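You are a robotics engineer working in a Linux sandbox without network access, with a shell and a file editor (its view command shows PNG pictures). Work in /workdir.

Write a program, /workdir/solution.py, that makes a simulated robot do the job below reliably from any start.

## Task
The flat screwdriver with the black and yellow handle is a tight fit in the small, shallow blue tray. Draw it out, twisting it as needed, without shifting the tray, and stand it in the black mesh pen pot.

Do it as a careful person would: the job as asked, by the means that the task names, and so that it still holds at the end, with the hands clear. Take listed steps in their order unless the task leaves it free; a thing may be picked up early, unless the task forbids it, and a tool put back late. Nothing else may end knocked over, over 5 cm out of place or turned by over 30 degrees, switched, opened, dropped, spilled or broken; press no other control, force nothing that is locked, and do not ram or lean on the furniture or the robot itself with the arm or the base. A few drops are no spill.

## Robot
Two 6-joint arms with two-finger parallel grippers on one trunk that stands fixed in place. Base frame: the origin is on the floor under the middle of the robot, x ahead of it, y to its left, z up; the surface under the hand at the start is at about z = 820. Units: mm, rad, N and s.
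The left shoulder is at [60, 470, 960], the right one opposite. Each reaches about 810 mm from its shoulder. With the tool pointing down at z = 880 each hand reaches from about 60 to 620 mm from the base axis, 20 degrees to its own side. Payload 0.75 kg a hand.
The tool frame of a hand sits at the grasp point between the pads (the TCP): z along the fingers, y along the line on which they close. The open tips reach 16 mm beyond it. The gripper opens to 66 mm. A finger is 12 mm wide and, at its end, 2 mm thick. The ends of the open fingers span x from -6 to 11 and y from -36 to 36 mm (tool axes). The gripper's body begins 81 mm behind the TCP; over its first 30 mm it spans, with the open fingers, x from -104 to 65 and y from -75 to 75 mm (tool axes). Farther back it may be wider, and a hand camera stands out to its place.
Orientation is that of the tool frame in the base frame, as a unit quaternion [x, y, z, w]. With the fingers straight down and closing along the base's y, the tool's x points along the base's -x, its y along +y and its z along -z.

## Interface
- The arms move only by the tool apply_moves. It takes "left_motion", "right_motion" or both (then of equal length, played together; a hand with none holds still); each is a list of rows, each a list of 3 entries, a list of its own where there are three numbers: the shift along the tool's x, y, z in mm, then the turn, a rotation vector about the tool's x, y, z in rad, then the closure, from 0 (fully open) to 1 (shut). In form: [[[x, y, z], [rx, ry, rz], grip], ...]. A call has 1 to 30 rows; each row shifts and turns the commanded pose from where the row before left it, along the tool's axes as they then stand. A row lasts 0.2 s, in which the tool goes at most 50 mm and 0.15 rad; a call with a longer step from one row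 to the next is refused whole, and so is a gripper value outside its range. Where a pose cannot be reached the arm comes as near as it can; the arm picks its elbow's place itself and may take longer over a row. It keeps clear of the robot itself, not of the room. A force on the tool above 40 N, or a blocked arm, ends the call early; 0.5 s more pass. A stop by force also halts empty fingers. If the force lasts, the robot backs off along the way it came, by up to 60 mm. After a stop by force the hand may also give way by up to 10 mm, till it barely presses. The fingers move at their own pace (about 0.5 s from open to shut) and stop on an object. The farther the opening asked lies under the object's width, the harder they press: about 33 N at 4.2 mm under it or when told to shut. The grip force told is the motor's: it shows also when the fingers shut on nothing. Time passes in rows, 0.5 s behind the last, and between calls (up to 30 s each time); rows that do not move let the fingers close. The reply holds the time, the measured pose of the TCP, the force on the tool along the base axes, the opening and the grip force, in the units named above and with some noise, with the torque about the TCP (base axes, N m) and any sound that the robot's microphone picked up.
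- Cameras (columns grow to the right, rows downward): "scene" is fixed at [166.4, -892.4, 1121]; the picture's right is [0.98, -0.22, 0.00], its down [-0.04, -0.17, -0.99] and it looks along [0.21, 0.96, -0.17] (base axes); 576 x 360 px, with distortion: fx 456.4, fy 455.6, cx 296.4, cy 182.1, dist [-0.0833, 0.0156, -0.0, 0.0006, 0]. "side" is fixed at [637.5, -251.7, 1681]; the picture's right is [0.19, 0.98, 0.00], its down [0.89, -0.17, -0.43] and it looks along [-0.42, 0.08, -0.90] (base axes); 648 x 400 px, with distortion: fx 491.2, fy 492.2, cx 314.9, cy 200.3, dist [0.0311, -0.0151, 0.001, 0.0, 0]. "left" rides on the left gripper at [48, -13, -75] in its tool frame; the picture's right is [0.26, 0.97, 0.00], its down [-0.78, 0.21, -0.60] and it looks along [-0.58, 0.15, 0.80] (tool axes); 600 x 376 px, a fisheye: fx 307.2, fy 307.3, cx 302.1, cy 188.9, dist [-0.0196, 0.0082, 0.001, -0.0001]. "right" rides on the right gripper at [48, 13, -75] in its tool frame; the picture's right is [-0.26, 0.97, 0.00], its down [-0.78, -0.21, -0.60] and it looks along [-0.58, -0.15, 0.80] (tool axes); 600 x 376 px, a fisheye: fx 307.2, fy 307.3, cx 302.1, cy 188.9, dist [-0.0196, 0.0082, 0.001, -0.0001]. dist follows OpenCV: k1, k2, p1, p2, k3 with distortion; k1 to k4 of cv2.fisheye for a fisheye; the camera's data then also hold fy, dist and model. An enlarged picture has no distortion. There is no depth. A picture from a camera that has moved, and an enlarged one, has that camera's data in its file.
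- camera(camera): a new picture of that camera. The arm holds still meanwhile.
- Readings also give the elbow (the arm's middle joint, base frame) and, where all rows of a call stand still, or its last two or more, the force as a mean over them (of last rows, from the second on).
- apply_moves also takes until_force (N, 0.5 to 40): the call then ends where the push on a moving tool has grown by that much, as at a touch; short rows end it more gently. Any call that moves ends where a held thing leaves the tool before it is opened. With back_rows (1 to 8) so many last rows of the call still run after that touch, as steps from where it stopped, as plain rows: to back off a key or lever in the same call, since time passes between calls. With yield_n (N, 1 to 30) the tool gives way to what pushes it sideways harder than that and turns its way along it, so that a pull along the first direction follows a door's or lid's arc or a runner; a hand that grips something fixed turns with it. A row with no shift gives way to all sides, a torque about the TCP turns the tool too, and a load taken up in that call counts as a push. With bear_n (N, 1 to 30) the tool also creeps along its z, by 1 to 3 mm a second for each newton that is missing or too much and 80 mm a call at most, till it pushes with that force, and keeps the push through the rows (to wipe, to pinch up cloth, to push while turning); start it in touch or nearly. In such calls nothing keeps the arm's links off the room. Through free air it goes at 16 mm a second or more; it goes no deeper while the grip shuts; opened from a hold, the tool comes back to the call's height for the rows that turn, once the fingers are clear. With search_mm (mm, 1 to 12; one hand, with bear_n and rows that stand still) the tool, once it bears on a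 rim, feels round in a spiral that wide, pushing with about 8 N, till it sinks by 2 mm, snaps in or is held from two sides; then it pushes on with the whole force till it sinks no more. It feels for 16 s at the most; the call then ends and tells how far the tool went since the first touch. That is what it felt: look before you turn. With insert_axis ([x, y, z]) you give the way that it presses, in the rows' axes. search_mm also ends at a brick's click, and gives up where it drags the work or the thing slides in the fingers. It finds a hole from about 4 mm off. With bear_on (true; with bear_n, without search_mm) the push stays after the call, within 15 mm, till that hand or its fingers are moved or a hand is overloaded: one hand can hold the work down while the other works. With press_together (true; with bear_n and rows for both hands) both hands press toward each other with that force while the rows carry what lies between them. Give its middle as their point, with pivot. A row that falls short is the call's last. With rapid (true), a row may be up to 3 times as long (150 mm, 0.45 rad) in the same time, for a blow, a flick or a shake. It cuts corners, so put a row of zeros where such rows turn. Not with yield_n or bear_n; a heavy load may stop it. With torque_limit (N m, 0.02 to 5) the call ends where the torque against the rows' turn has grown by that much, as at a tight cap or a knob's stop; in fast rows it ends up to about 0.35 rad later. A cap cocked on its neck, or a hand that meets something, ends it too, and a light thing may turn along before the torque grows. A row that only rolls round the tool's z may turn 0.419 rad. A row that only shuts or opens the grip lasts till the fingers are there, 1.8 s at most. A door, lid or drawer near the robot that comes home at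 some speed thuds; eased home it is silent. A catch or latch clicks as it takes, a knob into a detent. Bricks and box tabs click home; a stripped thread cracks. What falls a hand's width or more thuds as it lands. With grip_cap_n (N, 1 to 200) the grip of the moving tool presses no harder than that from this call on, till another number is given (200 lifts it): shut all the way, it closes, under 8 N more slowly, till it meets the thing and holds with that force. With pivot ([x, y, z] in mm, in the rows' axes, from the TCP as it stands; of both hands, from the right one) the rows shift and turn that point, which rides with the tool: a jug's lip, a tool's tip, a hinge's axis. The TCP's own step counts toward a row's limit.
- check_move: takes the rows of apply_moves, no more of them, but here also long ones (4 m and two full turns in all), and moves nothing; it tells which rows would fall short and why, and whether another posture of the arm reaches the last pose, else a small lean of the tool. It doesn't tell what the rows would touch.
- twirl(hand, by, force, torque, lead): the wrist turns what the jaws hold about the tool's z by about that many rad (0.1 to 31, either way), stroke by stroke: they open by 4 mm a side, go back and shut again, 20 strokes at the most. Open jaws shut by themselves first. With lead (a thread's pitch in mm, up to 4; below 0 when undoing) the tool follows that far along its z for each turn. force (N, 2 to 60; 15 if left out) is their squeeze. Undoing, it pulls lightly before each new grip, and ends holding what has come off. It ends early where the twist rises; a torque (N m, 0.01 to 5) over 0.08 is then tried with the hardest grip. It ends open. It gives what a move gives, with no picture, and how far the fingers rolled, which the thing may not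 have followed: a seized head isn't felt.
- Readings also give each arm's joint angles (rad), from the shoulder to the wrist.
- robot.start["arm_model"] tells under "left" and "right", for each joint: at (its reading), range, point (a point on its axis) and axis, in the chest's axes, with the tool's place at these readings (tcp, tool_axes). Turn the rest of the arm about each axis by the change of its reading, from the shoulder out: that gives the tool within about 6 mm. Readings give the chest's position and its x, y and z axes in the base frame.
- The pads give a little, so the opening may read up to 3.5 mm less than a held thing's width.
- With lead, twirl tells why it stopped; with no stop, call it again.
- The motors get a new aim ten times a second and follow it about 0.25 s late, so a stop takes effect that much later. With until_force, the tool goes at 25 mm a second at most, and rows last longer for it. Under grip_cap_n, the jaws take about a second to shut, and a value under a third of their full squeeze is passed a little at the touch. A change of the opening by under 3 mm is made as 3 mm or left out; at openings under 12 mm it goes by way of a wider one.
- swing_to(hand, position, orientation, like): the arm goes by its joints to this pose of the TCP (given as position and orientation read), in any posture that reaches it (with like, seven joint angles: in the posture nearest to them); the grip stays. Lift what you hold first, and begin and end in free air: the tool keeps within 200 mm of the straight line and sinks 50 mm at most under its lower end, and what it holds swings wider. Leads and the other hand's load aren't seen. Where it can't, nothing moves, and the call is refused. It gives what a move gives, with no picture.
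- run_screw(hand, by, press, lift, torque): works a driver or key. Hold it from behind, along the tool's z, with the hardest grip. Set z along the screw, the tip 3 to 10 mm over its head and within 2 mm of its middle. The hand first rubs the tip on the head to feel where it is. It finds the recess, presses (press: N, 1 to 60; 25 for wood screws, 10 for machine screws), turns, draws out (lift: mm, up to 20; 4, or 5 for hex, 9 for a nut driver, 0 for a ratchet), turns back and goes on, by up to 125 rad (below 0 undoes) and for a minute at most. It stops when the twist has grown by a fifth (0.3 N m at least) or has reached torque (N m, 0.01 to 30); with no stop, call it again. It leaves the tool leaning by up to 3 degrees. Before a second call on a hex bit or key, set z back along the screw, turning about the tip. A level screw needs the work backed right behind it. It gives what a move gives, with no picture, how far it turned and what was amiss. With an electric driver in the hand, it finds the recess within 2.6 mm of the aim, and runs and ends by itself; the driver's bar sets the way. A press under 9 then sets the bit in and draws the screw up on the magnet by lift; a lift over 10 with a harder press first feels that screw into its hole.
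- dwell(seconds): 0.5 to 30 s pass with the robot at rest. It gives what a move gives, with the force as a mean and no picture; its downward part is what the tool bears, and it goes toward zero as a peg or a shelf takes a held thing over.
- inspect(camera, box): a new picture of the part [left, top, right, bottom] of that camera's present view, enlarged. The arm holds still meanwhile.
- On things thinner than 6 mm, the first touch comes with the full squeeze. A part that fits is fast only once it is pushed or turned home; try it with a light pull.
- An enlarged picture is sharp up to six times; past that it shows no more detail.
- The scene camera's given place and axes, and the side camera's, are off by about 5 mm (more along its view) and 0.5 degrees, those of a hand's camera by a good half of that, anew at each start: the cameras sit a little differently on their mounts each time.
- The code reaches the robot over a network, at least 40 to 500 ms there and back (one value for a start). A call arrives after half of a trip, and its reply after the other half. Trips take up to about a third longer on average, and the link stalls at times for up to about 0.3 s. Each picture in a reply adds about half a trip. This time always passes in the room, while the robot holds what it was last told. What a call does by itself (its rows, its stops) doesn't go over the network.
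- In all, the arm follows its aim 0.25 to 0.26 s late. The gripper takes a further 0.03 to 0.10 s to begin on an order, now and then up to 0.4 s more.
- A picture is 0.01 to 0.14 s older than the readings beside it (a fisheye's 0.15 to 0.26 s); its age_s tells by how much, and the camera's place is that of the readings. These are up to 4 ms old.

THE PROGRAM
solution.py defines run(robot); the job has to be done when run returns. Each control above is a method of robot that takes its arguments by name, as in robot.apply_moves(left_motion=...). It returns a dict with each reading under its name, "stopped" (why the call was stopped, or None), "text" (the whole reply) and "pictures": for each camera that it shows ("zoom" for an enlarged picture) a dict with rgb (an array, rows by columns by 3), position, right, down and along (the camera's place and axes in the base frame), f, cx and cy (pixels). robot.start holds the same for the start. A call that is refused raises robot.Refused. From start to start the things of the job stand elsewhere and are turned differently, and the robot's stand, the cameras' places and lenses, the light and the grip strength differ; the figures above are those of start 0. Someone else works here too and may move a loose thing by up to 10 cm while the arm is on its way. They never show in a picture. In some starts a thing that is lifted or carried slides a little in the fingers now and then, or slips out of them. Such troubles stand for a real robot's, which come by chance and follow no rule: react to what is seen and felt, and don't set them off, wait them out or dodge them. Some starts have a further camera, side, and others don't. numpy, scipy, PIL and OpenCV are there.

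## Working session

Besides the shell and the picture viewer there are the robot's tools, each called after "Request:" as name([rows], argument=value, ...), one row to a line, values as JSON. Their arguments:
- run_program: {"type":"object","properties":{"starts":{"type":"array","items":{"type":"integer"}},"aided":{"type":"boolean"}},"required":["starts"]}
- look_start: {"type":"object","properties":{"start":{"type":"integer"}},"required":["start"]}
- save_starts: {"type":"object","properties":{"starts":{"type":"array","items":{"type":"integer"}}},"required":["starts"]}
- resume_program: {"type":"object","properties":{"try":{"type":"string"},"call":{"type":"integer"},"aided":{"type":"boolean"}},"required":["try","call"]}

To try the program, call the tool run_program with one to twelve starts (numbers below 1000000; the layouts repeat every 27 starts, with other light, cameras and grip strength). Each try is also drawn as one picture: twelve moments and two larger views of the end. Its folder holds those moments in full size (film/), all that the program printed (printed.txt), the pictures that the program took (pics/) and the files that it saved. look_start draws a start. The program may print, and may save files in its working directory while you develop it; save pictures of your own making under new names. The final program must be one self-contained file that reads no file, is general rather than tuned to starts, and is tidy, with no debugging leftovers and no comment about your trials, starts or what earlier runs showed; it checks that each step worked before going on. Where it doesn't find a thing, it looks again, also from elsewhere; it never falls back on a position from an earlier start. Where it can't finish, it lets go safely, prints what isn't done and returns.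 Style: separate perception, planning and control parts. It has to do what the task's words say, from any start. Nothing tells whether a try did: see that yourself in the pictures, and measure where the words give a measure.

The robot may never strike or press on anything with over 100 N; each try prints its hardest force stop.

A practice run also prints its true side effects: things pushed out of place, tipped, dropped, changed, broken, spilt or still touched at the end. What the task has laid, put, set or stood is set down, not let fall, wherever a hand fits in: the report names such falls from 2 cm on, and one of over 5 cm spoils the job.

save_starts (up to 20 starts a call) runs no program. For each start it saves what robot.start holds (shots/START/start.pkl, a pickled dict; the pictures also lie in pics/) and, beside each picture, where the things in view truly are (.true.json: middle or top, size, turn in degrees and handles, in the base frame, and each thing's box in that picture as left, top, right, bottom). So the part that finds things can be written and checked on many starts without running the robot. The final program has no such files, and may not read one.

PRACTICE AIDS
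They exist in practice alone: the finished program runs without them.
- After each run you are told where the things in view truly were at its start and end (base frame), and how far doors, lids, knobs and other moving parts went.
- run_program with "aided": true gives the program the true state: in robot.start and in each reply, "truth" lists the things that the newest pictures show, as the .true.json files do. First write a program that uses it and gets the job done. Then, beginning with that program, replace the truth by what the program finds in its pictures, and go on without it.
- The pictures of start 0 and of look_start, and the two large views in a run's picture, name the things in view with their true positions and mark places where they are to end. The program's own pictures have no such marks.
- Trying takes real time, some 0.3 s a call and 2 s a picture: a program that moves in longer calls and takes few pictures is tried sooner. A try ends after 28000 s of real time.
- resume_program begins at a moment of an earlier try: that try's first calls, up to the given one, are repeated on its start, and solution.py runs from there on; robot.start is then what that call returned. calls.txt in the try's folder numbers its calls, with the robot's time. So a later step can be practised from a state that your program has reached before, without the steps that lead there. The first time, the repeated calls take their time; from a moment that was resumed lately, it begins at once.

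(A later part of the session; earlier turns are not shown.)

```bash
cd /workdir; grep -v "glide\|  look" runs/011_start1/trace.txt | cut -c1-170 | head -90
```

```text
== survey []
  travel r [ 207.4 -296.4 1160.6] [ 49.5 -21.7  92.4   0.1 109.2  -0.1] dq [-0.2 -0.4  0.3  0.1  0.  -0.1]
  travel r [ 233.2 -316.9 1159.3] [ 41.3 -20.9  91.9   0.2 109.4  -0.2] dq [ 0.1  0.4 -0.2  0.2  0.2 -0.2]
  travel l [ 184.4  280.5 1159.9] [ 56.6 -22.1  92.8   0.1 109.   -0.1] dq [ 0.1 -0.8  0.7  0.1 -0.2 -0.1]
  travel l [ 234.7  317.3 1159.3] [ 40.9 -20.7  91.8   0.3 109.3  -0.3] dq [-0.3  0.6 -0.3  0.3  0.1 -0.3]
  find_driver (array([ 380.4, -244.8,  874. ]), array([40.2, -7.4])) 0.89
  find_driver None 0.0
  find_pot [322.5  48.6 820. ]
  find_tray [ 440. -216.  820.]
== pick []
  travel l [ 287.8  451.8 1160. ] [  4.2 -21.5  92.2   0.5 109.5  -1.2] dq [-1.5 -0.2  0.1  0.5  0.3 -1.2]
  travel r [ 327.3 -285.8 1005.4] [ 33.5 -13.4 116.    2.   65.   -7.5] dq [ 0.4 -0.   0.5  0.3 -0.3  0.2]
  fit (array([ 388.5, -251.4,  880.3]), array([39.7, -7.8])) 0.89
  fit (array([ 391.6, -252.1,  881.1]), array([39.7, -7.9])) 0.89
  fit (array([ 395.6, -252.3,  880.5]), array([39.4, -7.6])) 0.86
  fit (array([ 398.4, -251.7,  879.7]), array([39.8, -6.9])) 0.81
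  fit (array([ 398.4, -251.9,  879.3]), array([39.8, -6.8])) 0.8
  fit (array([ 398.2, -252.5,  879.7]), array([39.3, -6.8])) 0.79
  held s 53.1 [1.1 0.7 3.1] [ 0.1 20.4] open 30.8
== draw_out ['right', '']
  fit (array([ 398. , -254.9,  908.7]), array([39.1, -7.2])) 0.8
  held s 53.3 [1.2 0.5 3.2] [ 0.1 20.2] open 30.8
  along False 0.68
  fit (array([ 398.9, -257. , 1029.5]), array([38.6, -7.3])) 0.79
  held s 53.6 [1.3 0.5 3.4] [-0.1 20.5] open 30.8
== stand ['right', (np.float64(0.31), np.float64(0.5022872280682797))]
  travel r [ 320.    52.  1135.3] [  77.1   16.7   77.   -63.7   49.8 -105. ] dq [ 0.9 -0.8  1.2 -1.2 -0.2  1. ]
  fit (array([ 322.5,   54.6, 1138.8]), array([ 22.5, -89.1])) 0.86
  held s 53.4 [ 1.3 -0.7  3.1] [-0.1 23.2] open 30.6
  fit_pot [355.4  11.3 824.1] 0.25
== seek_pot ['right', '']
  travel r [ 107.9 -241.9 1165. ] [ 77.7 -20.9  90.8   0.5 109.3  -0.2] dq [ 0.6  0.4 -1.3  0.5  0.1 -0.2]
  travel r [ 278.2 -407.6 1158.8] [ 15.3 -21.8  92.8   0.8 109.1  -1. ] dq [-1.9 -0.5  0.7  0.8 -0.1 -1. ]
  travel l [ 232.6  315.8 1157.9] [ 42.4 -21.1  92.4  -0.8 108.8   1.1] dq [ 1.1  0.2  0.3 -0.8 -0.4  1.1]
  find_pot [323.   48.5 820. ]
== stand ['right', (np.float64(0.2), np.float64(0.8015102800040428))]
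  travel l [ 287.3  451.1 1164.5] [  3.7 -21.5  91.3   1.3 109.9  -1.8] dq [-2.  -0.2 -0.8  1.3  0.7 -1.8]
  travel r [ 314.9   56.3 1131.2] [  72.    11.    85.4  -53.1   29.9 -121.2] dq [ 1.3  1.  -0.9 -0.9  0.7  0.2]
  fit (array([ 316.7,   59.6, 1140.9]), array([ 36. , -86.5])) 0.87
  held s 59.1 [ 1.8 -0.7  3.6] [-0.3 26.7] open 30.0
  fit_pot [408.1  42.1 823.9] 0.26
== seek_pot ['right', '']
  travel r [ 127.7 -252.2 1159.6] [ 72.5 -22.2  92.9   0.3 108.3   0.8] dq [ 0.5 -0.9  0.8  0.3 -0.9  0.8]
  travel r [ 282.6 -407.8 1158.9] [ 15.4 -20.8  92.    0.2 109.4  -1.7] dq [-1.8  0.5 -0.1  0.2  0.2 -1.7]
  travel l [ 232.8  313.1 1156.5] [ 43.3 -21.   92.5  -1.3 108.3   2.1] dq [ 2.1  0.2  0.4 -1.3 -0.9  2.1]
  find_pot [323.3  46.7 820. ]
== stand ['right', (np.float64(0.25), np.float64(1.3996533045525954))]
  travel l [ 287.2  448.5 1162.5] [  4.2 -21.3  91.6   1.4 110.   -1.6] dq [-1.5 -0.  -0.5  1.4  0.8 -1.6]
  travel r [ 317.2   51.5 1127. ] [ 56.4  11.   84.1  44.7  31.9 129.4] dq [ 0.8  0.5 -0.5  0.1  0.1  1.2]
  fit (array([ 318. ,   54.3, 1145.9]), array([100.2, -82.1])) 0.83
  held s 68.0 [ 2.9 -0.5  4.2] [-1.6 34.1] open 28.9
  fit_pot [354.1  31.7 819. ] 0.38
== seek_pot ['right', '']
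  travel r [ 184.7 -282.5 1161.5] [ 56.7 -22.5  92.8  -0.3 109.   -0.1] dq [ 0.3 -1.2  0.7 -0.3 -0.2 -0.1]
  travel r [ 282.6 -401.2 1157.4] [ 16.4 -20.5  91.9   1.  109.2  -0.9] dq [-0.8  0.8 -0.2  1.   0.  -0.9]
  travel l [ 231.6  316.3 1161. ] [ 43.  -22.   92.5  -1.4 108.2   1.7] dq [ 1.7 -0.7  0.4 -1.4 -1.   1.7]
  find_pot [322.8  46.9 820. ]
== stand ['right', (np.float64(0.12), np.float64(0.20050190765289488))]
  travel l [ 290.1  448.8 1155.5] [  4.1 -20.2  92.1   1.4 110.   -1.7] dq [-1.6  1.   0.   1.4  0.8 -1.7]
  travel r [ 318.7   50.4 1122.9] [  79.1   29.9   52.2  -53.3   76.7 -110.3] dq [ 0.5  0.7 -1.3 -1.1  0.3  0.3]
  fit (array([ 322.5,   49.9, 1153.1]), array([ 34.1, -85.1])) 0.65
  fit (array([ 386.5,   68.8, 1025.2]), array([-161.4,  -49.1])) 0.0
  fit (array([ 325. ,   52. , 1149.9]), array([  8.3, -87.9])) 0.65
  fit (array([ 341.7,   44. , 1131.2]), array([167.2, -84.1])) 0.0
  fit (array([ 335.4,   50.2, 1068.2]), array([-18.5, -76.9])) -0.0
  fit (array([ 323.1,   35.4, 1153.4]), array([ 59.4, -76.9])) 0.0
  fit (array([ 323.7,   51.7, 1151.4]), array([ 10.9, -87.1])) 0.71
  fit (array([ 356.9,   53. , 1056.1]), array([-163.4,  -40.2])) 0.0
  fit (array([ 327. ,   54.4, 1147.2]), array([-82.3, -87.8])) 0.7
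  held s 78.2 [ 3.9 -0.   5.4] [-1.1 35.9] open 24.7
  fit_pot [245.7  30.7 823.5] 0.27
== seek_pot ['right', '']
  travel r [ 100.6 -248.3 1159.3] [ 79.7 -22.1  92.9  -0.1 109.3   1. ] dq [ 0.6 -0.8  0.8 -0.1  0.1  1. ]
  travel r [ 281.8 -401.7 1156.7] [ 15.9 -20.5  92.1   1.4 109.4  -1.2] dq [-1.3  0.8  0.   1.4  0.2 -1.2]
  travel l [ 232.9  318.8 1165.5] [ 42.3 -22.1  91.7  -1.4 108.6   1. ] dq [ 1.  -0.8 -0.4 -1.4 -0.6  1. ]
  find_pot [324.6  46.9 820. ]
== lay_down ['right', 'left']
  travel l [ 290.   445.  1153.4] [  5.2 -20.1  92.5   1.3 109.7  -0.7] dq [-0.5  1.2  0.4  1.3  0.5 -0.7]
  find_pot [322.9  48.6 820. ]
  find_tray [ 440. -216.  820.]
!! lay_down there is no free place to lay the screwdriver down
== recover []
== lay_down ['right', 'left']
  travel l [ 230.5  320.2 1165.8] [ 42.4 -22.4  91.8  -1.2 109.1   1.4] dq [ 1.1 -1.1 -0.3 -1.2 -0.1  1.4]
  travel l [ 292.4  448.9 1152.8] [  4.2 -20.5  92.9   1.2 108.7  -1.7] dq [-1.5  0.8  0.8  1.2 -0.5 -1.7]
  find_pot [322.9  46.8 820. ]
  find_tray [ 439.5 -216.   820. ]
!! lay_down there is no free place to lay the screwdriver down
== recover []
== lay_down ['right', 'left']
```

```bash
cd /workdir; grep -v "glide\|  look" runs/011_start2/trace.txt | cut -c1-170 | head -130
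```

```text
== survey []
  travel r [ 246.2 -601.9 1159.1] [-35.2 -21.6  92.6  -0.1 109.1   0.1] dq [ 0.  -0.3  0.5 -0.1 -0.1  0.1]
  travel r [ 232.9 -315.3 1157.5] [ 42.5 -20.4  91.9  -0.9 109.6   1.2] dq [ 1.3  0.9 -0.2 -0.9  0.4  1.2]
  travel l [ 243.1  333.9 1161.5] [ 36.6 -21.7  92.1   0.  109.3  -0.2] dq [ 0.  -0.4  0.  -0.   0.1 -0.2]
  travel l [ 232.3  317.6 1157.8] [ 41.5 -21.   92.3   0.  109.4  -0.1] dq [ 0.2  0.2  0.2  0.   0.2 -0.1]
  find_driver (array([ 492. , -149. ,  873.3]), array([36.1, -5.3])) 0.84
  find_driver (array([ 516.3, -117. ,  865.4]), array([30.5, -3.1])) 0.73
  find_pot [563.6 277.3 820. ]
  find_tray [ 540. -104.  820.]
== pick []
  travel l [ 287.7  450.6 1160.6] [  4.3 -21.8  92.4   0.7 108.9  -1. ] dq [-1.4 -0.5  0.3  0.7 -0.3 -1. ]
  travel r [ 444.4 -195.6 1004.4] [35.6 12.9 85.  -0.1 67.6 -0.3] dq [-1.2  0.3  0.   0.1 -0.1 -1. ]
  fit (array([ 493.4, -152.6,  880.7]), array([35.8, -6.2])) 0.89
  fit (array([ 494.6, -151.4,  880.1]), array([35.6, -6. ])) 0.88
  fit (array([ 496.6, -150.9,  879.6]), array([35.5, -5.5])) 0.85
  fit (array([ 497.2, -150. ,  878.9]), array([36.1, -5.2])) 0.8
  fit (array([ 497.9, -149.9,  880.2]), array([36., -5.])) 0.8
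  held s 51.4 [1.2 0.1 3.5] [ 1.  19.2] open 31.3
== draw_out ['right', '']
  fit (array([ 497.3, -149.7,  905.4]), array([35.9, -5.4])) 0.82
  held s 51.2 [1.4 0.3 3.9] [ 0.9 19.3] open 31.3
  along False 0.65
  fit (array([ 492.5, -151.3, 1029.2]), array([36.2, -5.2])) 0.81
  held s 51.1 [1.4 0.2 3.9] [ 0.8 19.4] open 31.3
== lay_down ['right', 'left']
  travel l [ 234.7  316.  1159.4] [ 42.1 -20.7  91.8  -0.9 109.1   0.9] dq [ 0.9  0.6 -0.3 -0.9 -0.1  0.9]
  travel l [ 285.9  447.8 1160.1] [  4.5 -21.9  92.6   1.3 109.2  -1. ] dq [-1.2 -0.6  0.5  1.3  0.  -1. ]
  find_pot [565.8 279.5 820. ]
  find_tray [540. -88. 820.]
  travel r [360.7  35.6 993.1] [62.5 37.3 49.2 -9.7 76.4 29.3] dq [ 0.3  0.2 -0.9 -0.2  0.5 -0.4]
  fit (array([360. ,  35.5, 989.4]), array([34.8,  0.4])) 0.79
  held s 51.0 [1.3 0.  3.7] [ 0.8 19.4] open 31.3
  fit (array([377.1,  56.8, 898.1]), array([34. , -0.2])) 0.82
  held s 51.0 [ 1.5 -0.   4. ] [ 0.8 19.8] open 31.3
  touch True [-0.1 -1.7 -1. ]
== let_go ['right']
== pick []
  travel r [ 158.  -268.7 1167.3] [ 64.2 -23.2  92.1  -0.3 109.    1.1] dq [ 1.2 -1.9  0.  -0.3 -0.2  1.1]
  travel r [ 288.1 -449.6 1160.7] [  4.9 -21.3  92.    0.2 109.5  -0.8] dq [-0.8 -0.  -0.1  0.2  0.3 -0.8]
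  travel l [317.9  21.1 962.7] [ 68.3  36.8  56.4 -21.5  91.2 102.7] dq [ 1.7  1.7 -1.1 -1.8 -0.1  1.4]
  fit (array([384.4,  64.8, 849.4]), array([34.8, -2.6])) 0.89
  fit (array([384.7,  66.8, 850. ]), array([35.1, -3.4])) 0.88
  fit (array([383.3,  65.2, 844.6]), array([34.5, -3.5])) 0.88
  fit (array([383.3,  65.3, 839.9]), array([34.3, -2.8])) 0.84
  fit (array([382. ,  64.3, 838.2]), array([34.4, -2.3])) 0.81
  fit (array([381.8,  64.1, 838.4]), array([34.3, -2.2])) 0.81
  held s 54.7 [ 2.  -0.9  5.7] [-0.4 19.4] open 32.0
== draw_out ['left', '']
!! draw_out the left arm was stopped: stopped in row 7 (left hand): the held thing left the tool; the commanded pose is now the measured one
!! pick the left arm was stopped: stopped in row 7 (left hand): the held thing left the tool; the commanded pose is now the measured one
== recover []
== survey []
  travel r [ 234.4 -315.6 1159.5] [ 41.7 -20.8  91.9  -0.2 108.9   0.8] dq [ 0.5  0.5 -0.2 -0.2 -0.3  0.8]
  travel l [ 179.3  279.4 1164.9] [ 57.8 -22.7  92.3   0.1 109.1   0. ] dq [ 0.1 -1.4  0.2  0.1 -0.1 -0. ]
  travel l [ 233.2  319.  1159.8] [ 40.8 -21.3  92.1   0.4 109.2  -0.2] dq [-0.5 -0.   0.   0.4  0.  -0.2]
  find_driver None 0.0
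  find_driver None 0.0
== follow_hint ['']
  find_driver None 0.0
  find_driver None 0.0
  find_driver (array([373.9,  67.8, 830.2]), array([33.7, -6.6])) 0.86
  find_driver (array([370.2,  65.5, 837.5]), array([36.9, -5.8])) 0.84
  travel l [ 202.5  288.4 1160.2] [ 52.4 -21.1  91.9  -0.7 109.3   0. ] dq [ 0.4  0.2 -0.2 -0.7  0.1 -0. ]
  find_driver None 0.0
  travel r [ 174.4 -272.1 1161.5] [ 60.2 -21.5  91.9  -0.2 109.5  -0.2] dq [ 0.5 -0.2 -0.2 -0.2  0.3 -0.2]
  find_driver (array([361.7,  51.7, 838.4]), array([39.8, -6.5])) 0.83
  find_pot [556.  274.1 820. ]
  find_tray [ 540. -116.  820.]
== pick []
  travel r [ 288.9 -449.2 1160.7] [  4.5 -21.7  92.2   0.8 108.8  -0.8] dq [-1.2 -0.4  0.1  0.8 -0.4 -0.8]
  travel l [311.4   9.2 968.7] [ 66.5  39.3  49.2 -13.4  95.3 105.6] dq [ 0.1  0.   0.7 -0.3 -0.6  0.4]
  fit (array([378.1,  69.9, 830.2]), array([ 46. , -19.3])) 0.0
  find_driver (array([381.9,  64.7, 846.8]), array([37.3, -1.9])) 0.89
  fit (array([379.8,  62.7, 850.5]), array([37.4, -3.2])) 0.89
  fit (array([381.3,  64. , 849.8]), array([37.2, -3.3])) 0.88
  fit (array([379.8,  62.4, 844.6]), array([36.6, -3.8])) 0.88
  fit (array([379.7,  62.4, 839.6]), array([36.4, -2.7])) 0.84
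  fit (array([379. ,  61.9, 840. ]), array([36.4, -2.5])) 0.86
  fit (array([378.2,  61.4, 838.1]), array([36.4, -2.2])) 0.79
  fit (array([378.5,  61. , 838.5]), array([36.4, -2.2])) 0.79
  held s 56.5 [ 1.7 -1.   4.7] [-0.2 19.9] open 31.6
== draw_out ['left', '']
  fit (array([378.8,  60.7, 870.6]), array([36.1, -1.6])) 0.79
  held s 56.5 [ 1.9 -0.9  5.3] [-0.4 19.8] open 31.6
  along False 0.19
  fit (array([374. ,  63.5, 987.1]), array([35.9, -2.3])) 0.78
  held s 56.5 [ 1.8 -1.   4.9] [-0.3 20. ] open 31.6
== stand ['left', (np.float64(0.37), np.float64(0.12396288073880418))]
  travel l [ 562.1  278.6 1133. ] [  33.8    5.4   92.6  -64.5   42.  -103.3] dq [-0.6 -0.5  0.1  0.5 -0.2 -0.4]
  fit (array([ 566.4,  280.8, 1140.7]), array([-125.5,  -88.7])) 0.81
  held s 57.5 [ 1.8 -1.3  4.4] [ 0.3 21.8] open 30.9
  fit_pot [567.6 271.1 833.7] 0.68
  fit (array([ 580.2,  272.5, 1103.1]), array([-161.8,  -86.7])) 0.81
  held s 56.6 [ 1.9 -1.3  4.8] [ 0.2 21.6] open 30.9
  fit_pot [568.6 268.2 828.6] 0.69
  fit (array([ 592.4,  270.6, 1050.9]), array([-171.1,  -81.6])) 0.81
  held s 56.9 [ 1.9 -0.9  4.7] [ 0.2 21.5] open 30.9
  fit_pot [567.8 266.4 824.5] 0.69
  fit (array([ 605.4,  271. , 1007.4]), array([-171.6,  -78. ])) 0.82
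  held s 56.3 [ 2.  -0.9  5.2] [ 0.  21.2] open 30.9
  fit_pot [567.  265.3 825.5] 0.72
  touch True [1.2 0.3 1.5]
== confirm []
  travel r [ 232.3 -318.6 1157.9] [ 42.2 -20.9  92.2  -1.1 109.6   1.3] dq [ 1.   0.4  0.1 -1.1  0.4  1.3]
  travel l [ 234.6  322.6 1163.9] [ 40.1 -22.2  92.1   0.1 108.7   0.1] dq [-0.  -0.9  0.   0.1 -0.5  0.1]
  in_pot (array([585.6, 239.1, 972.7]), array([ 96.8, -72.1])) 0.57
```

View /workdir/runs/011_start1/film.png

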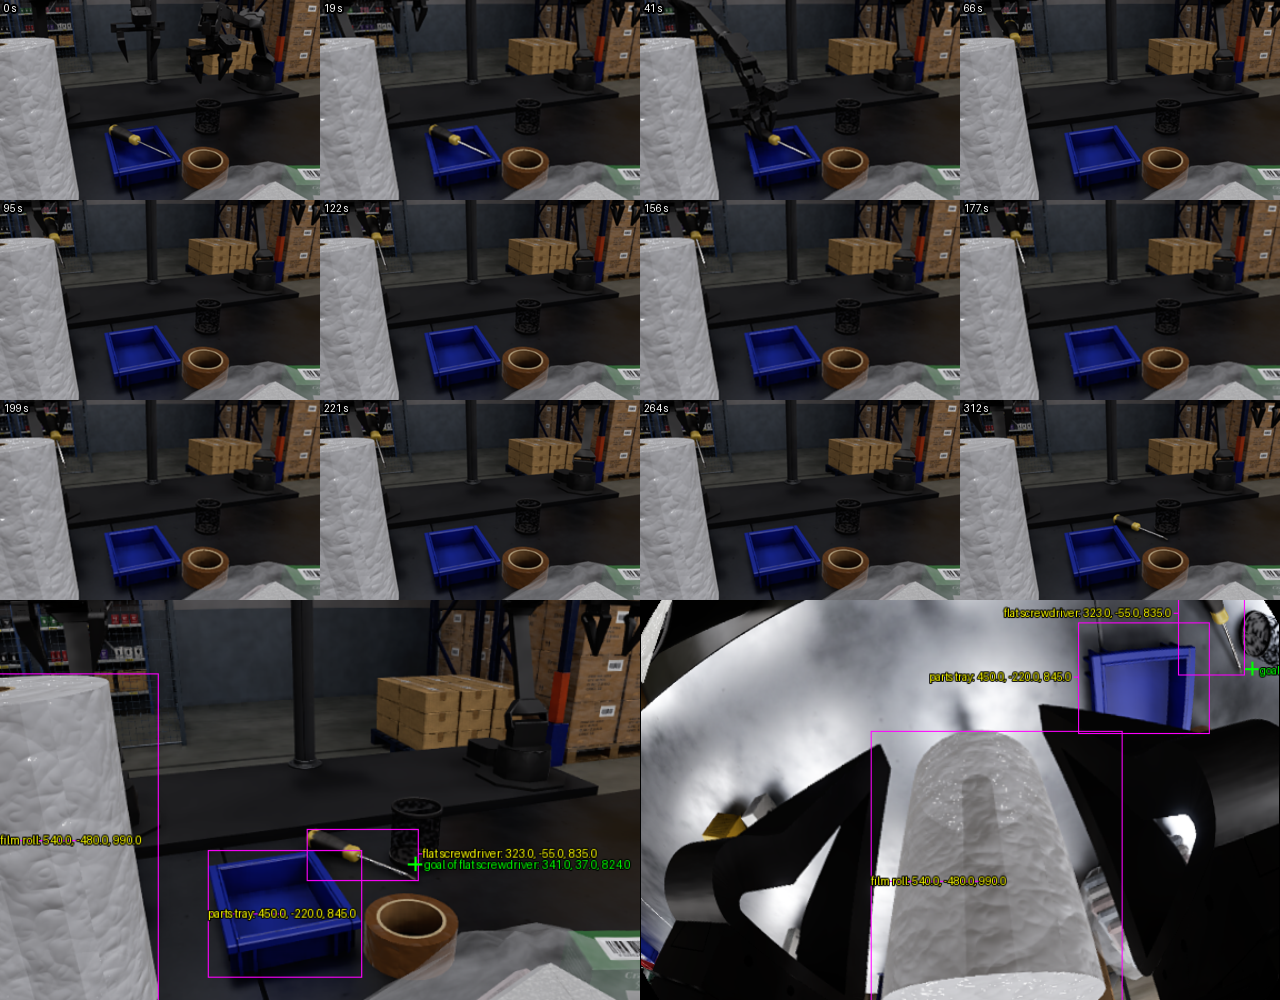

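View /workdir/runs/011_start2/film.png

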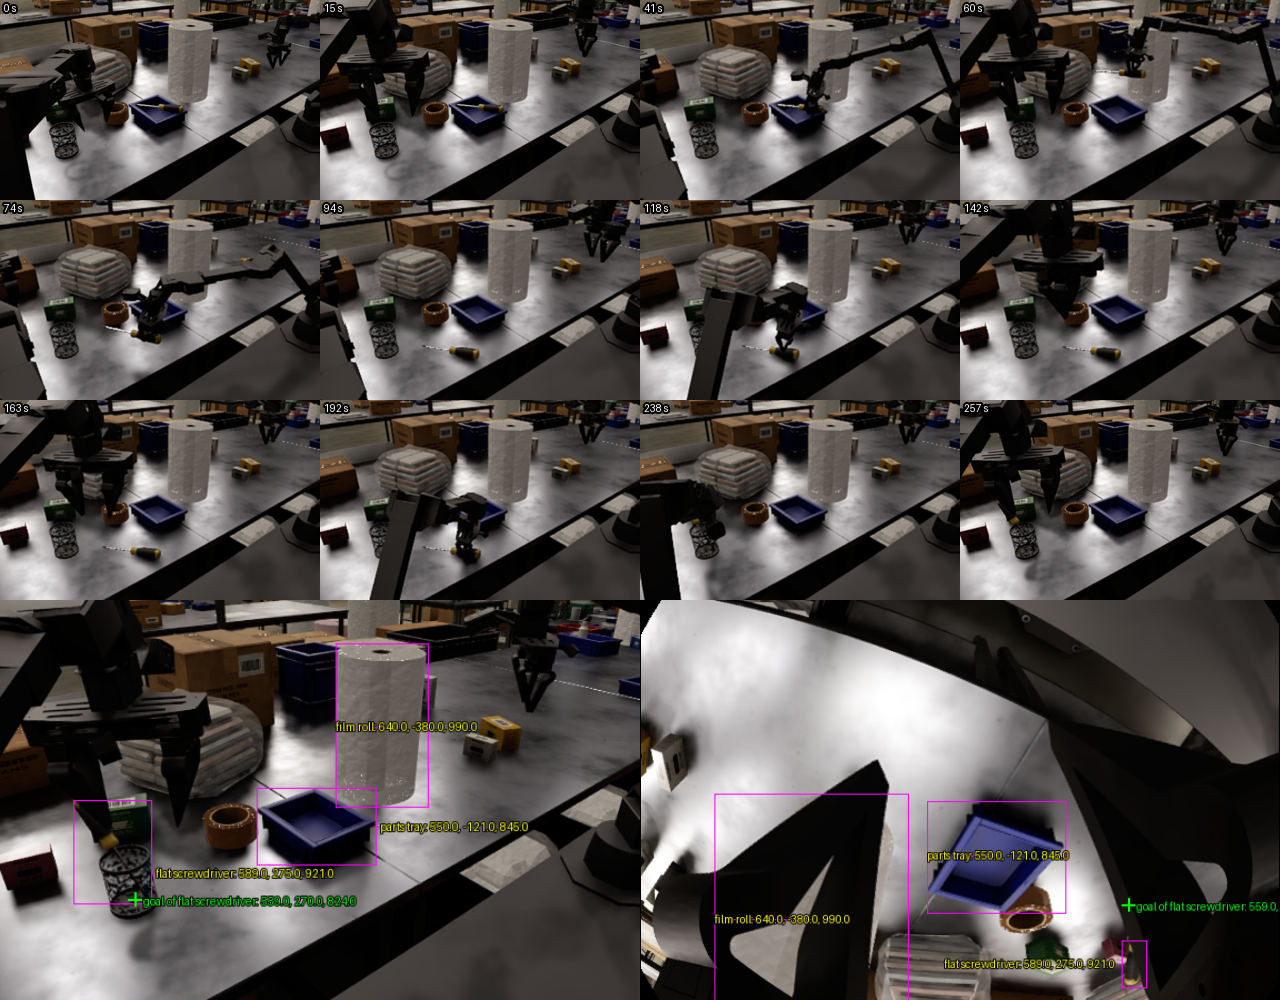

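```bash
cd /workdir; ls runs/011_start1/pics | grep png | head -50 | tr '\n' ' '; cat dev/montage.py dev/util.py dev/data.py; sed -n 1,70p runs/011_start1/calls.txt | cut -c1-120
```

```text
000_left.png 000_right.png 000_scene.png 000_side.png 005_right.png 010_left.png 011_scene.png 012_side.png 019_right.png 022_right.png 026_right.png 032_right.png 037_right.png 041_right.png 044_right.png 048_right.png 052_right.png 056_scene.png 057_side.png 060_left.png 067_right.png 071_scene.png 072_side.png 075_left.png 081_right.png 085_scene.png 086_side.png 089_left.png 094_right.png 098_scene.png 099_side.png 102_left.png 105_left.png 106_scene.png 107_side.png 113_left.png 114_scene.png 115_side.png 121_left.png 122_scene.png 123_side.png 129_left.png 130_scene.png 131_side.png 137_left.png 138_scene.png 139_side.png 145_left.png 146_scene.png 147_side.png import sys, cv2, numpy as np
def montage(files, out, cols=3, w=None, labels=None):
    ims=[cv2.imread(f) if isinstance(f,str) else f for f in files]
    if w is None: w=ims[0].shape[1]
    ims=[cv2.resize(i,(w,int(i.shape[0]*w/i.shape[1])),interpolation=cv2.INTER_AREA if w<i.shape[1] else cv2.INTER_CUBIC) for i in ims]
    h=max(i.shape[0] for i in ims)
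    rows=(len(ims)+cols-1)//cols
    M=np.zeros((rows*h,cols*w,3),np.uint8)
    for k,i in enumerate(ims):
        r,c=divmod(k,cols)
        M[r*h:r*h+i.shape[0],c*w:(c+1)*w]=i
        lab=labels[k] if labels else (files[k][-34:] if isinstance(files[k],str) else str(k))
        cv2.putText(M,str(lab),(c*w+4,r*h+14),0,0.45,(0,255,0),1)
    cv2.imwrite(out,M)
if __name__=='__main__':
    montage(sys.argv[4:],sys.argv[1],int(sys.argv[2]),int(sys.argv[3]) or None)
import json, cv2, numpy as np
def load(path):
    path=path.replace('.png','').replace('.json','')
    p=json.load(open(path+'.json'))
    for k in ('position','right','down','along','dist'):
        if k in p: p[k]=np.array(p[k],float)
    p['rgb']=cv2.imread(path+'.png')[:,:,::-1].copy()
    return p
import sys,pickle,glob,time,json,os; sys.path.insert(0,'dev')
exec(''.join(open(f).read() for f in sorted(glob.glob('src/[a-f]_*.py'))))
from montage import montage
np.set_printoptions(precision=1,suppress=True,linewidth=200)
def shots():
    for d in sorted(glob.glob('shots/*'),key=lambda s:int(s.split('/')[1])):
        S=pickle.load(open(d+'/start.pkl','rb')); T={}
        for f in glob.glob(d+'/pics/*.true.json'):
            j=json.load(open(f)); j=j if isinstance(j,list) else j.get('things',j)
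            for t in j: T[t['name']]=t
        yield int(d.split('/')[1]),S,T
def logs(pat='runs/00[68]_start*'):
    for f in sorted(glob.glob(pat+'/log.pkl')):
        L=pickle.load(open(f,'rb')); T={}
        for e in L:
            T=dict(T,**e['truth']); e['T']=T
        yield f.split('/')[1],L
def crop(v,p,mm,size=120):
    c=v.project(p); r=mm*v.pixels_per_mm(p)
    M=np.array([[2*r/size,0,c[0]-r],[0,2*r/size,c[1]-r]])
    return cv2.warpAffine(v.rgb[:,:,::-1].astype(np.uint8),M,(size,size),flags=cv2.INTER_CUBIC|cv2.WARP_INVERSE_MAP)
1 3.2 s apply_moves
2 4.4 s apply_moves
3 5.5 s dwell
4 5.5 s camera
5 9.2 s apply_moves
6 10.8 s apply_moves
7 11.9 s dwell
8 12.0 s camera
9 12.2 s camera
10 12.3 s camera
11 18.7 s apply_moves
12 20.1 s apply_moves
13 22.9 s apply_moves
14 24.0 s dwell
15 24.0 s camera
16 26.0 s apply_moves
17 27.0 s dwell
18 27.1 s camera
19 28.8 s apply_moves
20 29.9 s dwell
21 30.0 s camera
22 31.9 s apply_moves
23 32.9 s apply_moves
24 33.9 s apply_moves
25 35.0 s dwell
26 35.0 s camera
27 36.2 s apply_moves
28 37.1 s apply_moves
29 38.1 s apply_moves
30 39.2 s dwell
31 39.3 s camera
32 41.0 s apply_moves
33 42.1 s dwell
34 42.2 s camera
35 44.3 s apply_moves
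36 45.4 s dwell
37 45.5 s camera
38 48.2 s apply_moves
39 49.3 s dwell
40 49.3 s camera
41 55.0 s apply_moves
42 56.1 s dwell
43 56.2 s camera
44 62.3 s apply_moves
45 65.9 s apply_moves
46 65.9 s camera
47 66.0 s camera
48 68.7 s apply_moves
49 69.7 s dwell
50 69.8 s camera
51 74.3 s apply_moves
52 80.9 s apply_moves
53 83.3 s apply_moves
54 84.4 s dwell
55 84.4 s camera
56 91.3 s apply_moves
57 94.7 s apply_moves
58 94.8 s camera
59 94.9 s camera
60 97.5 s apply_moves
61 98.6 s dwell
62 98.7 s camera
63 104.0 s apply_moves
64 110.6 s apply_moves
65 111.7 s dwell
66 111.7 s camera
67 119.0 s apply_moves
68 121.5 s apply_moves
69 121.6 s camera
70 121.7 s camera
```

```bash
cd /workdir; cd runs/011_start1/pics; python3 ../../../dev/montage.py /workdir/pics/m.png 2 600 052_right.png 067_right.png 081_right.png 094_right.png 060_left.png 057_side.png; cd /workdir; cat runs/011_start1/pics/052_right.json
```

```text
{"position": [281.5, 16.6, 1208.2], "right": [0.3925, -0.8889, -0.2362], "down": [-0.8369, -0.2387, -0.4926], "along": [0.3815, 0.391, -0.8377], "f": 307.2, "cx": 302.1, "cy": 188.9, "fy": 307.3, "dist": [-0.0196, 0.0082, 0.001, -0.0001], "model": "fisheye", "age_s": 0.172}
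```

View /workdir/pics/m.png

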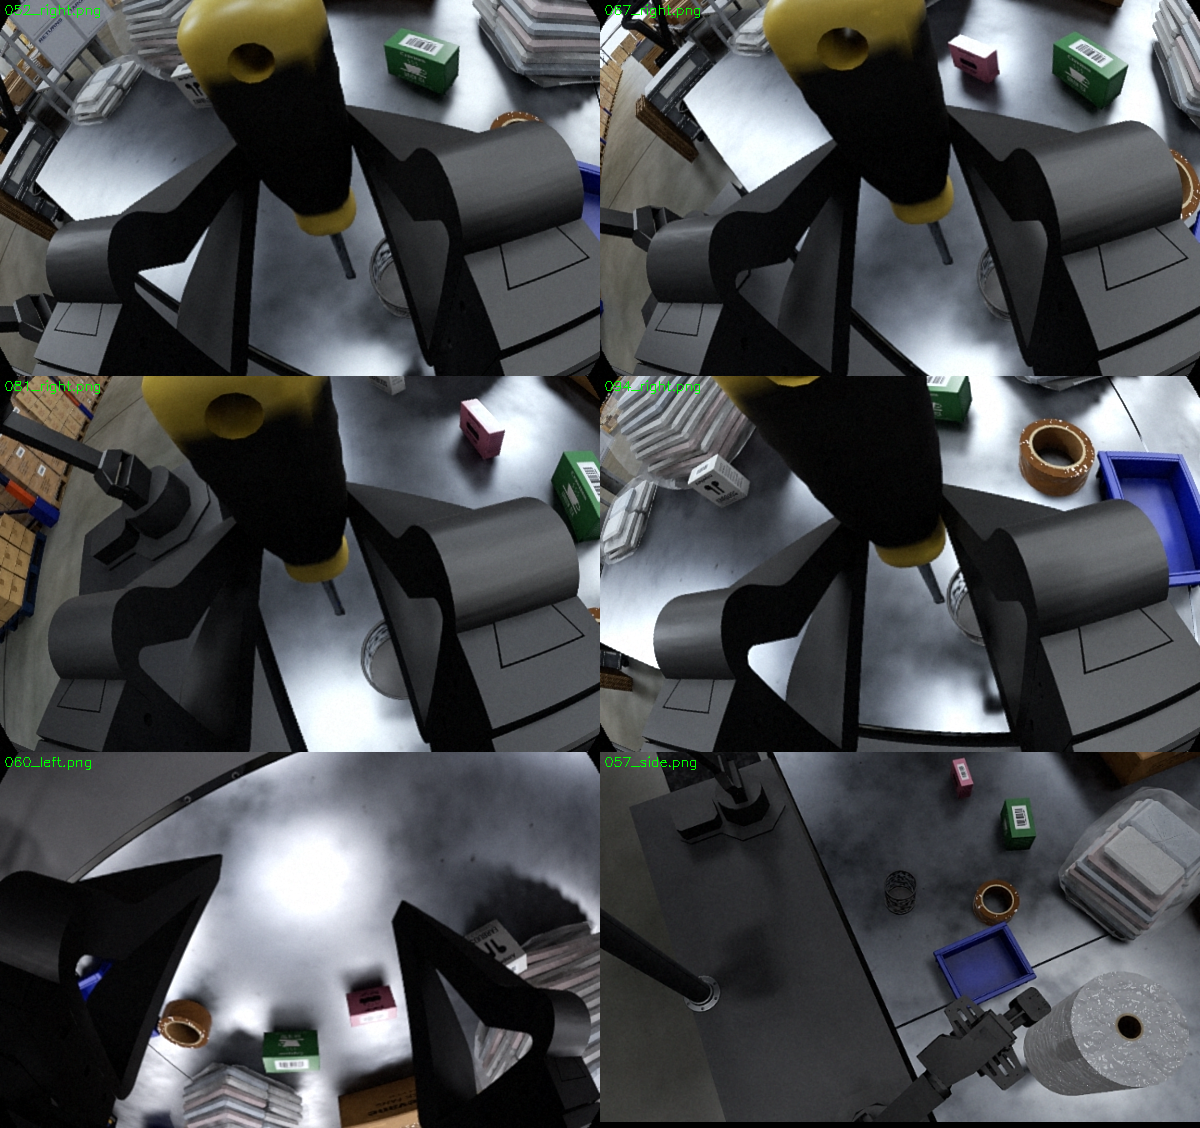

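Request:
run_program(starts=[5,6,9,10,11,13,15,16,19,21,22,23])

```text
start 5: the program ran to its end; ended at 165 s after 119 calls; force stops 0; side effects: none; picture: runs/012_start5/film.png
truly, at the start (base frame, mm): flat screwdriver middle [493.0, -117.0, 880.0], turned 35.0 degrees; desk pen pot top [419.0, 321.0, 824.0], turned -135.0 degrees; parts tray middle [500.0, -120.0, 845.0], turned 0.0 degrees; pen pot middle [419.0, 321.0, 869.0], turned -135.0 degrees; tape roll middle [610.0, 20.0, 844.0], turned 0.0 degrees; film roll middle [590.0, -380.0, 990.0], turned 0.0 degrees; soap box middle [700.0, 400.0, 850.0], turned 80.0 degrees
truly, at the end (base frame, mm): flat screwdriver middle [446.0, 325.0, 922.0], turned -179.0 degrees; desk pen pot top [417.0, 320.0, 824.0], turned -135.0 degrees; parts tray middle [499.0, -121.0, 845.0], turned 0.0 degrees; pen pot middle [417.0, 320.0, 869.0], turned -135.0 degrees; film roll middle [590.0, -380.0, 990.0], turned 0.0 degrees
Done: the screwdriver stands in the pen pot.

start 6: the program ran to its end; ended at 101 s after 77 calls; force stops 0; side effects: none; picture: runs/012_start6/film.png
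truly, at the start (base frame, mm): flat screwdriver middle [493.0, -217.0, 880.0], turned 35.0 degrees; desk pen pot top [362.0, 141.0, 824.0], turned 121.0 degrees; parts tray middle [500.0, -220.0, 845.0], turned 0.0 degrees; pen pot middle [362.0, 141.0, 869.0], turned 121.0 degrees; tape roll middle [610.0, -80.0, 844.0], turned 0.0 degrees; film roll middle [590.0, -480.0, 990.0], turned 0.0 degrees
truly, at the end (base frame, mm): flat screwdriver middle [375.0, 166.0, 922.0], turned -131.0 degrees; desk pen pot top [361.0, 139.0, 824.0], turned 122.0 degrees; parts tray middle [500.0, -219.0, 845.0], turned 0.0 degrees; pen pot middle [361.0, 139.0, 869.0], turned 122.0 degrees; film roll middle [590.0, -480.0, 990.0], turned 0.0 degrees
Done: the screwdriver stands in the pen pot.

start 9: the program ran to its end; ended at 108 s after 70 calls; force stops 0; side effects: none; picture: runs/012_start9/film.png
truly, at the start (base frame, mm): flat screwdriver middle [543.0, -217.0, 880.0], turned 35.0 degrees; desk pen pot top [495.0, -11.0, 824.0], turned 71.0 degrees; parts tray middle [550.0, -220.0, 845.0], turned 0.0 degrees; pen pot middle [495.0, -11.0, 869.0], turned 71.0 degrees; film roll middle [640.0, -480.0, 990.0], turned 0.0 degrees; tape roll middle [660.0, -80.0, 844.0], turned 0.0 degrees
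truly, at the end (base frame, mm): flat screwdriver middle [519.0, 2.0, 922.0], turned -152.0 degrees; desk pen pot top [493.0, -12.0, 824.0], turned 71.0 degrees; parts tray middle [550.0, -220.0, 845.0], turned 0.0 degrees
Done: the screwdriver stands in the pen pot.

start 10: the program ran to its end; ended at 96 s after 67 calls; force stops 0; side effects: none; picture: runs/012_start10/film.png
truly, at the start (base frame, mm): flat screwdriver middle [493.0, -217.0, 880.0], turned 35.0 degrees; desk pen pot top [456.0, -46.0, 824.0], turned -104.0 degrees; parts tray middle [500.0, -220.0, 845.0], turned 0.0 degrees; pen pot middle [456.0, -46.0, 869.0], turned -104.0 degrees; film roll middle [590.0, -480.0, 990.0], turned 0.0 degrees; tape roll middle [610.0, -80.0, 844.0], turned 0.0 degrees
truly, at the end (base frame, mm): flat screwdriver middle [482.0, -36.0, 922.0], turned -162.0 degrees; desk pen pot top [452.0, -45.0, 824.0], turned -104.0 degrees; parts tray middle [500.0, -220.0, 845.0], turned 0.0 degrees; film roll middle [590.0, -480.0, 990.0], turned 0.0 degrees
Done: the screwdriver stands in the pen pot.

start 11: the program ran to its end; ended at 184 s after 132 calls; force stops 0; side effects: none; picture: runs/012_start11/film.png
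truly, at the start (base frame, mm): flat screwdriver middle [543.0, -117.0, 880.0], turned 35.0 degrees; desk pen pot top [534.0, 301.0, 824.0], turned 142.0 degrees; parts tray middle [550.0, -120.0, 845.0], turned 0.0 degrees; pen pot middle [534.0, 301.0, 869.0], turned 142.0 degrees; soap box middle [600.0, -760.0, 850.0], turned 5.0 degrees; tea box middle [630.0, -900.0, 855.0], turned -20.0 degrees; tape roll middle [660.0, 20.0, 844.0], turned 0.0 degrees; film roll middle [638.0, -380.0, 990.0], turned 2.0 degrees; soap box middle [750.0, 400.0, 850.0], turned 80.0 degrees
truly, at the end (base frame, mm): flat screwdriver middle [562.0, 302.0, 922.0], turned -173.0 degrees; desk pen pot top [532.0, 301.0, 824.0], turned 142.0 degrees; parts tray middle [550.0, -120.0, 845.0], turned 0.0 degrees; pen pot middle [532.0, 301.0, 869.0], turned 142.0 degrees; film roll middle [638.0, -380.0, 990.0], turned 2.0 degrees
Done: the screwdriver stands in the pen pot.

start 13: the program ran to its end; ended at 167 s after 125 calls; force stops 0; side effects: none; picture: runs/012_start13/film.png
truly, at the start (base frame, mm): flat screwdriver middle [443.0, -217.0, 880.0], turned 35.0 degrees; desk pen pot top [465.0, 112.0, 824.0], turned -103.0 degrees; parts tray middle [450.0, -220.0, 845.0], turned 0.0 degrees; pen pot middle [465.0, 112.0, 869.0], turned -103.0 degrees; tape roll middle [560.0, -80.0, 844.0], turned 0.0 degrees; film roll middle [540.0, -480.0, 990.0], turned 0.0 degrees
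truly, at the end (base frame, mm): flat screwdriver middle [493.0, 114.0, 921.0], turned -180.0 degrees; desk pen pot top [463.0, 112.0, 824.0], turned -104.0 degrees; parts tray middle [450.0, -220.0, 845.0], turned 0.0 degrees; film roll middle [540.0, -480.0, 990.0], turned 0.0 degrees; pen pot middle [463.0, 112.0, 869.0], turned -104.0 degrees
Done: the screwdriver stands in the pen pot.

start 15: the program ran to its end; ended at 89 s after 66 calls; force stops 0; side effects: none; picture: runs/012_start15/film.png
truly, at the start (base frame, mm): flat screwdriver middle [493.0, -167.0, 880.0], turned 35.0 degrees; desk pen pot top [425.0, -11.0, 824.0], turned -39.0 degrees; parts tray middle [500.0, -170.0, 845.0], turned 0.0 degrees; pen pot middle [425.0, -11.0, 869.0], turned -39.0 degrees; tape roll middle [610.0, -30.0, 844.0], turned 0.0 degrees; film roll middle [590.0, -430.0, 990.0], turned 0.0 degrees
truly, at the end (base frame, mm): flat screwdriver middle [452.0, 0.0, 922.0], turned -161.0 degrees; desk pen pot top [423.0, -12.0, 824.0], turned -39.0 degrees; parts tray middle [499.0, -170.0, 845.0], turned 0.0 degrees; film roll middle [590.0, -430.0, 990.0], turned 0.0 degrees
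Done: the screwdriver stands in the pen pot.

start 16: the program ran to its end; ended at 102 s after 72 calls; force stops 0; side effects: none; picture: runs/012_start16/film.png
truly, at the start (base frame, mm): flat screwdriver middle [443.0, -167.0, 880.0], turned 35.0 degrees; desk pen pot top [275.0, 107.0, 824.0], turned -42.0 degrees; parts tray middle [450.0, -170.0, 845.0], turned 0.0 degrees; pen pot middle [275.0, 107.0, 869.0], turned -42.0 degrees; film roll middle [540.0, -429.0, 990.0], turned -1.0 degrees; tape roll middle [560.0, -30.0, 844.0], turned 0.0 degrees; soap box middle [650.0, 350.0, 850.0], turned 80.0 degrees; tea box middle [720.0, 150.0, 855.0], turned 70.0 degrees
truly, at the end (base frame, mm): flat screwdriver middle [291.0, 132.0, 922.0], turned -131.0 degrees; desk pen pot top [271.0, 108.0, 824.0], turned -42.0 degrees; parts tray middle [450.0, -170.0, 845.0], turned 0.0 degrees; film roll middle [540.0, -429.0, 990.0], turned -1.0 degrees; pen pot middle [271.0, 108.0, 869.0], turned -42.0 degrees
Done: the screwdriver stands in the pen pot.

start 19: the program ran to its end; ended at 102 s after 71 calls; force stops 0; side effects: none; picture: runs/012_start19/film.png
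truly, at the start (base frame, mm): flat screwdriver middle [543.0, -217.0, 880.0], turned 35.0 degrees; desk pen pot top [484.0, 43.0, 824.0], turned -159.0 degrees; parts tray middle [550.0, -220.0, 845.0], turned 0.0 degrees; pen pot middle [484.0, 43.0, 869.0], turned -159.0 degrees; tape roll middle [660.0, -80.0, 844.0], turned 0.0 degrees; film roll middle [640.0, -480.0, 990.0], turned 0.0 degrees
truly, at the end (base frame, mm): flat screwdriver middle [506.0, 59.0, 922.0], turned -143.0 degrees; desk pen pot top [482.0, 41.0, 824.0], turned -159.0 degrees; parts tray middle [549.0, -221.0, 845.0], turned 0.0 degrees
Done: the screwdriver stands in the pen pot.

start 21: the program ran to its end; ended at 203 s after 125 calls; force stops 0; side effects: none; picture: runs/012_start21/film.png
truly, at the start (base frame, mm): flat screwdriver middle [493.0, -217.0, 880.0], turned 35.0 degrees; desk pen pot top [407.0, 213.0, 824.0], turned -94.0 degrees; parts tray middle [500.0, -220.0, 845.0], turned 0.0 degrees; pen pot middle [407.0, 213.0, 869.0], turned -94.0 degrees; soap box middle [550.0, -860.0, 850.0], turned 5.0 degrees; film roll middle [589.0, -484.0, 990.0], turned 3.0 degrees; tape roll middle [610.0, -80.0, 844.0], turned 0.0 degrees; tea box middle [580.0, -1000.0, 855.0], turned -20.0 degrees; soap box middle [700.0, 300.0, 850.0], turned 80.0 degrees
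truly, at the end (base frame, mm): flat screwdriver middle [435.0, 217.0, 921.0], turned -170.0 degrees; desk pen pot top [405.0, 213.0, 824.0], turned -94.0 degrees; parts tray middle [500.0, -220.0, 845.0], turned 0.0 degrees; pen pot middle [405.0, 213.0, 869.0], turned -94.0 degrees; film roll middle [589.0, -484.0, 990.0], turned 3.0 degrees
Done: the screwdriver stands in the pen pot.

start 22: the program ran to its end; ended at 171 s after 126 calls; force stops 0; side effects: none; picture: runs/012_start22/film.png
truly, at the start (base frame, mm): flat screwdriver middle [493.0, -217.0, 880.0], turned 35.0 degrees; desk pen pot top [520.0, 191.0, 824.0], turned -162.0 degrees; parts tray middle [500.0, -220.0, 845.0], turned 0.0 degrees; pen pot middle [520.0, 191.0, 869.0], turned -162.0 degrees; tape roll middle [610.0, -80.0, 844.0], turned 0.0 degrees; film roll middle [590.0, -480.0, 990.0], turned 0.0 degrees
truly, at the end (base frame, mm): flat screwdriver middle [549.0, 184.0, 922.0], turned 154.0 degrees; desk pen pot top [519.0, 191.0, 824.0], turned -163.0 degrees; parts tray middle [500.0, -220.0, 845.0], turned 0.0 degrees; film roll middle [590.0, -480.0, 990.0], turned 0.0 degrees; pen pot middle [519.0, 191.0, 869.0], turned -163.0 degrees
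Done: the screwdriver stands in the pen pot.

start 23: the program ran to its end; ended at 106 s after 84 calls; force stops 0; side effects: none; picture: runs/012_start23/film.png
truly, at the start (base frame, mm): flat screwdriver middle [443.0, -167.0, 880.0], turned 35.0 degrees; desk pen pot top [351.0, 89.0, 824.0], turned 96.0 degrees; parts tray middle [450.0, -170.0, 845.0], turned 0.0 degrees; pen pot middle [351.0, 89.0, 869.0], turned 96.0 degrees; film roll middle [540.0, -430.0, 990.0], turned 0.0 degrees; tape roll middle [560.0, -30.0, 844.0], turned 0.0 degrees; soap box middle [650.0, 350.0, 850.0], turned 80.0 degrees; tea box middle [720.0, 150.0, 855.0], turned 70.0 degrees
truly, at the end (base frame, mm): flat screwdriver middle [369.0, 110.0, 922.0], turned -133.0 degrees; desk pen pot top [349.0, 88.0, 824.0], turned 95.0 degrees; parts tray middle [450.0, -170.0, 845.0], turned 0.0 degrees; film roll middle [540.0, -430.0, 990.0], turned 0.0 degrees; pen pot middle [349.0, 88.0, 869.0], turned 95.0 degrees
Done: the screwdriver stands in the pen pot.
```

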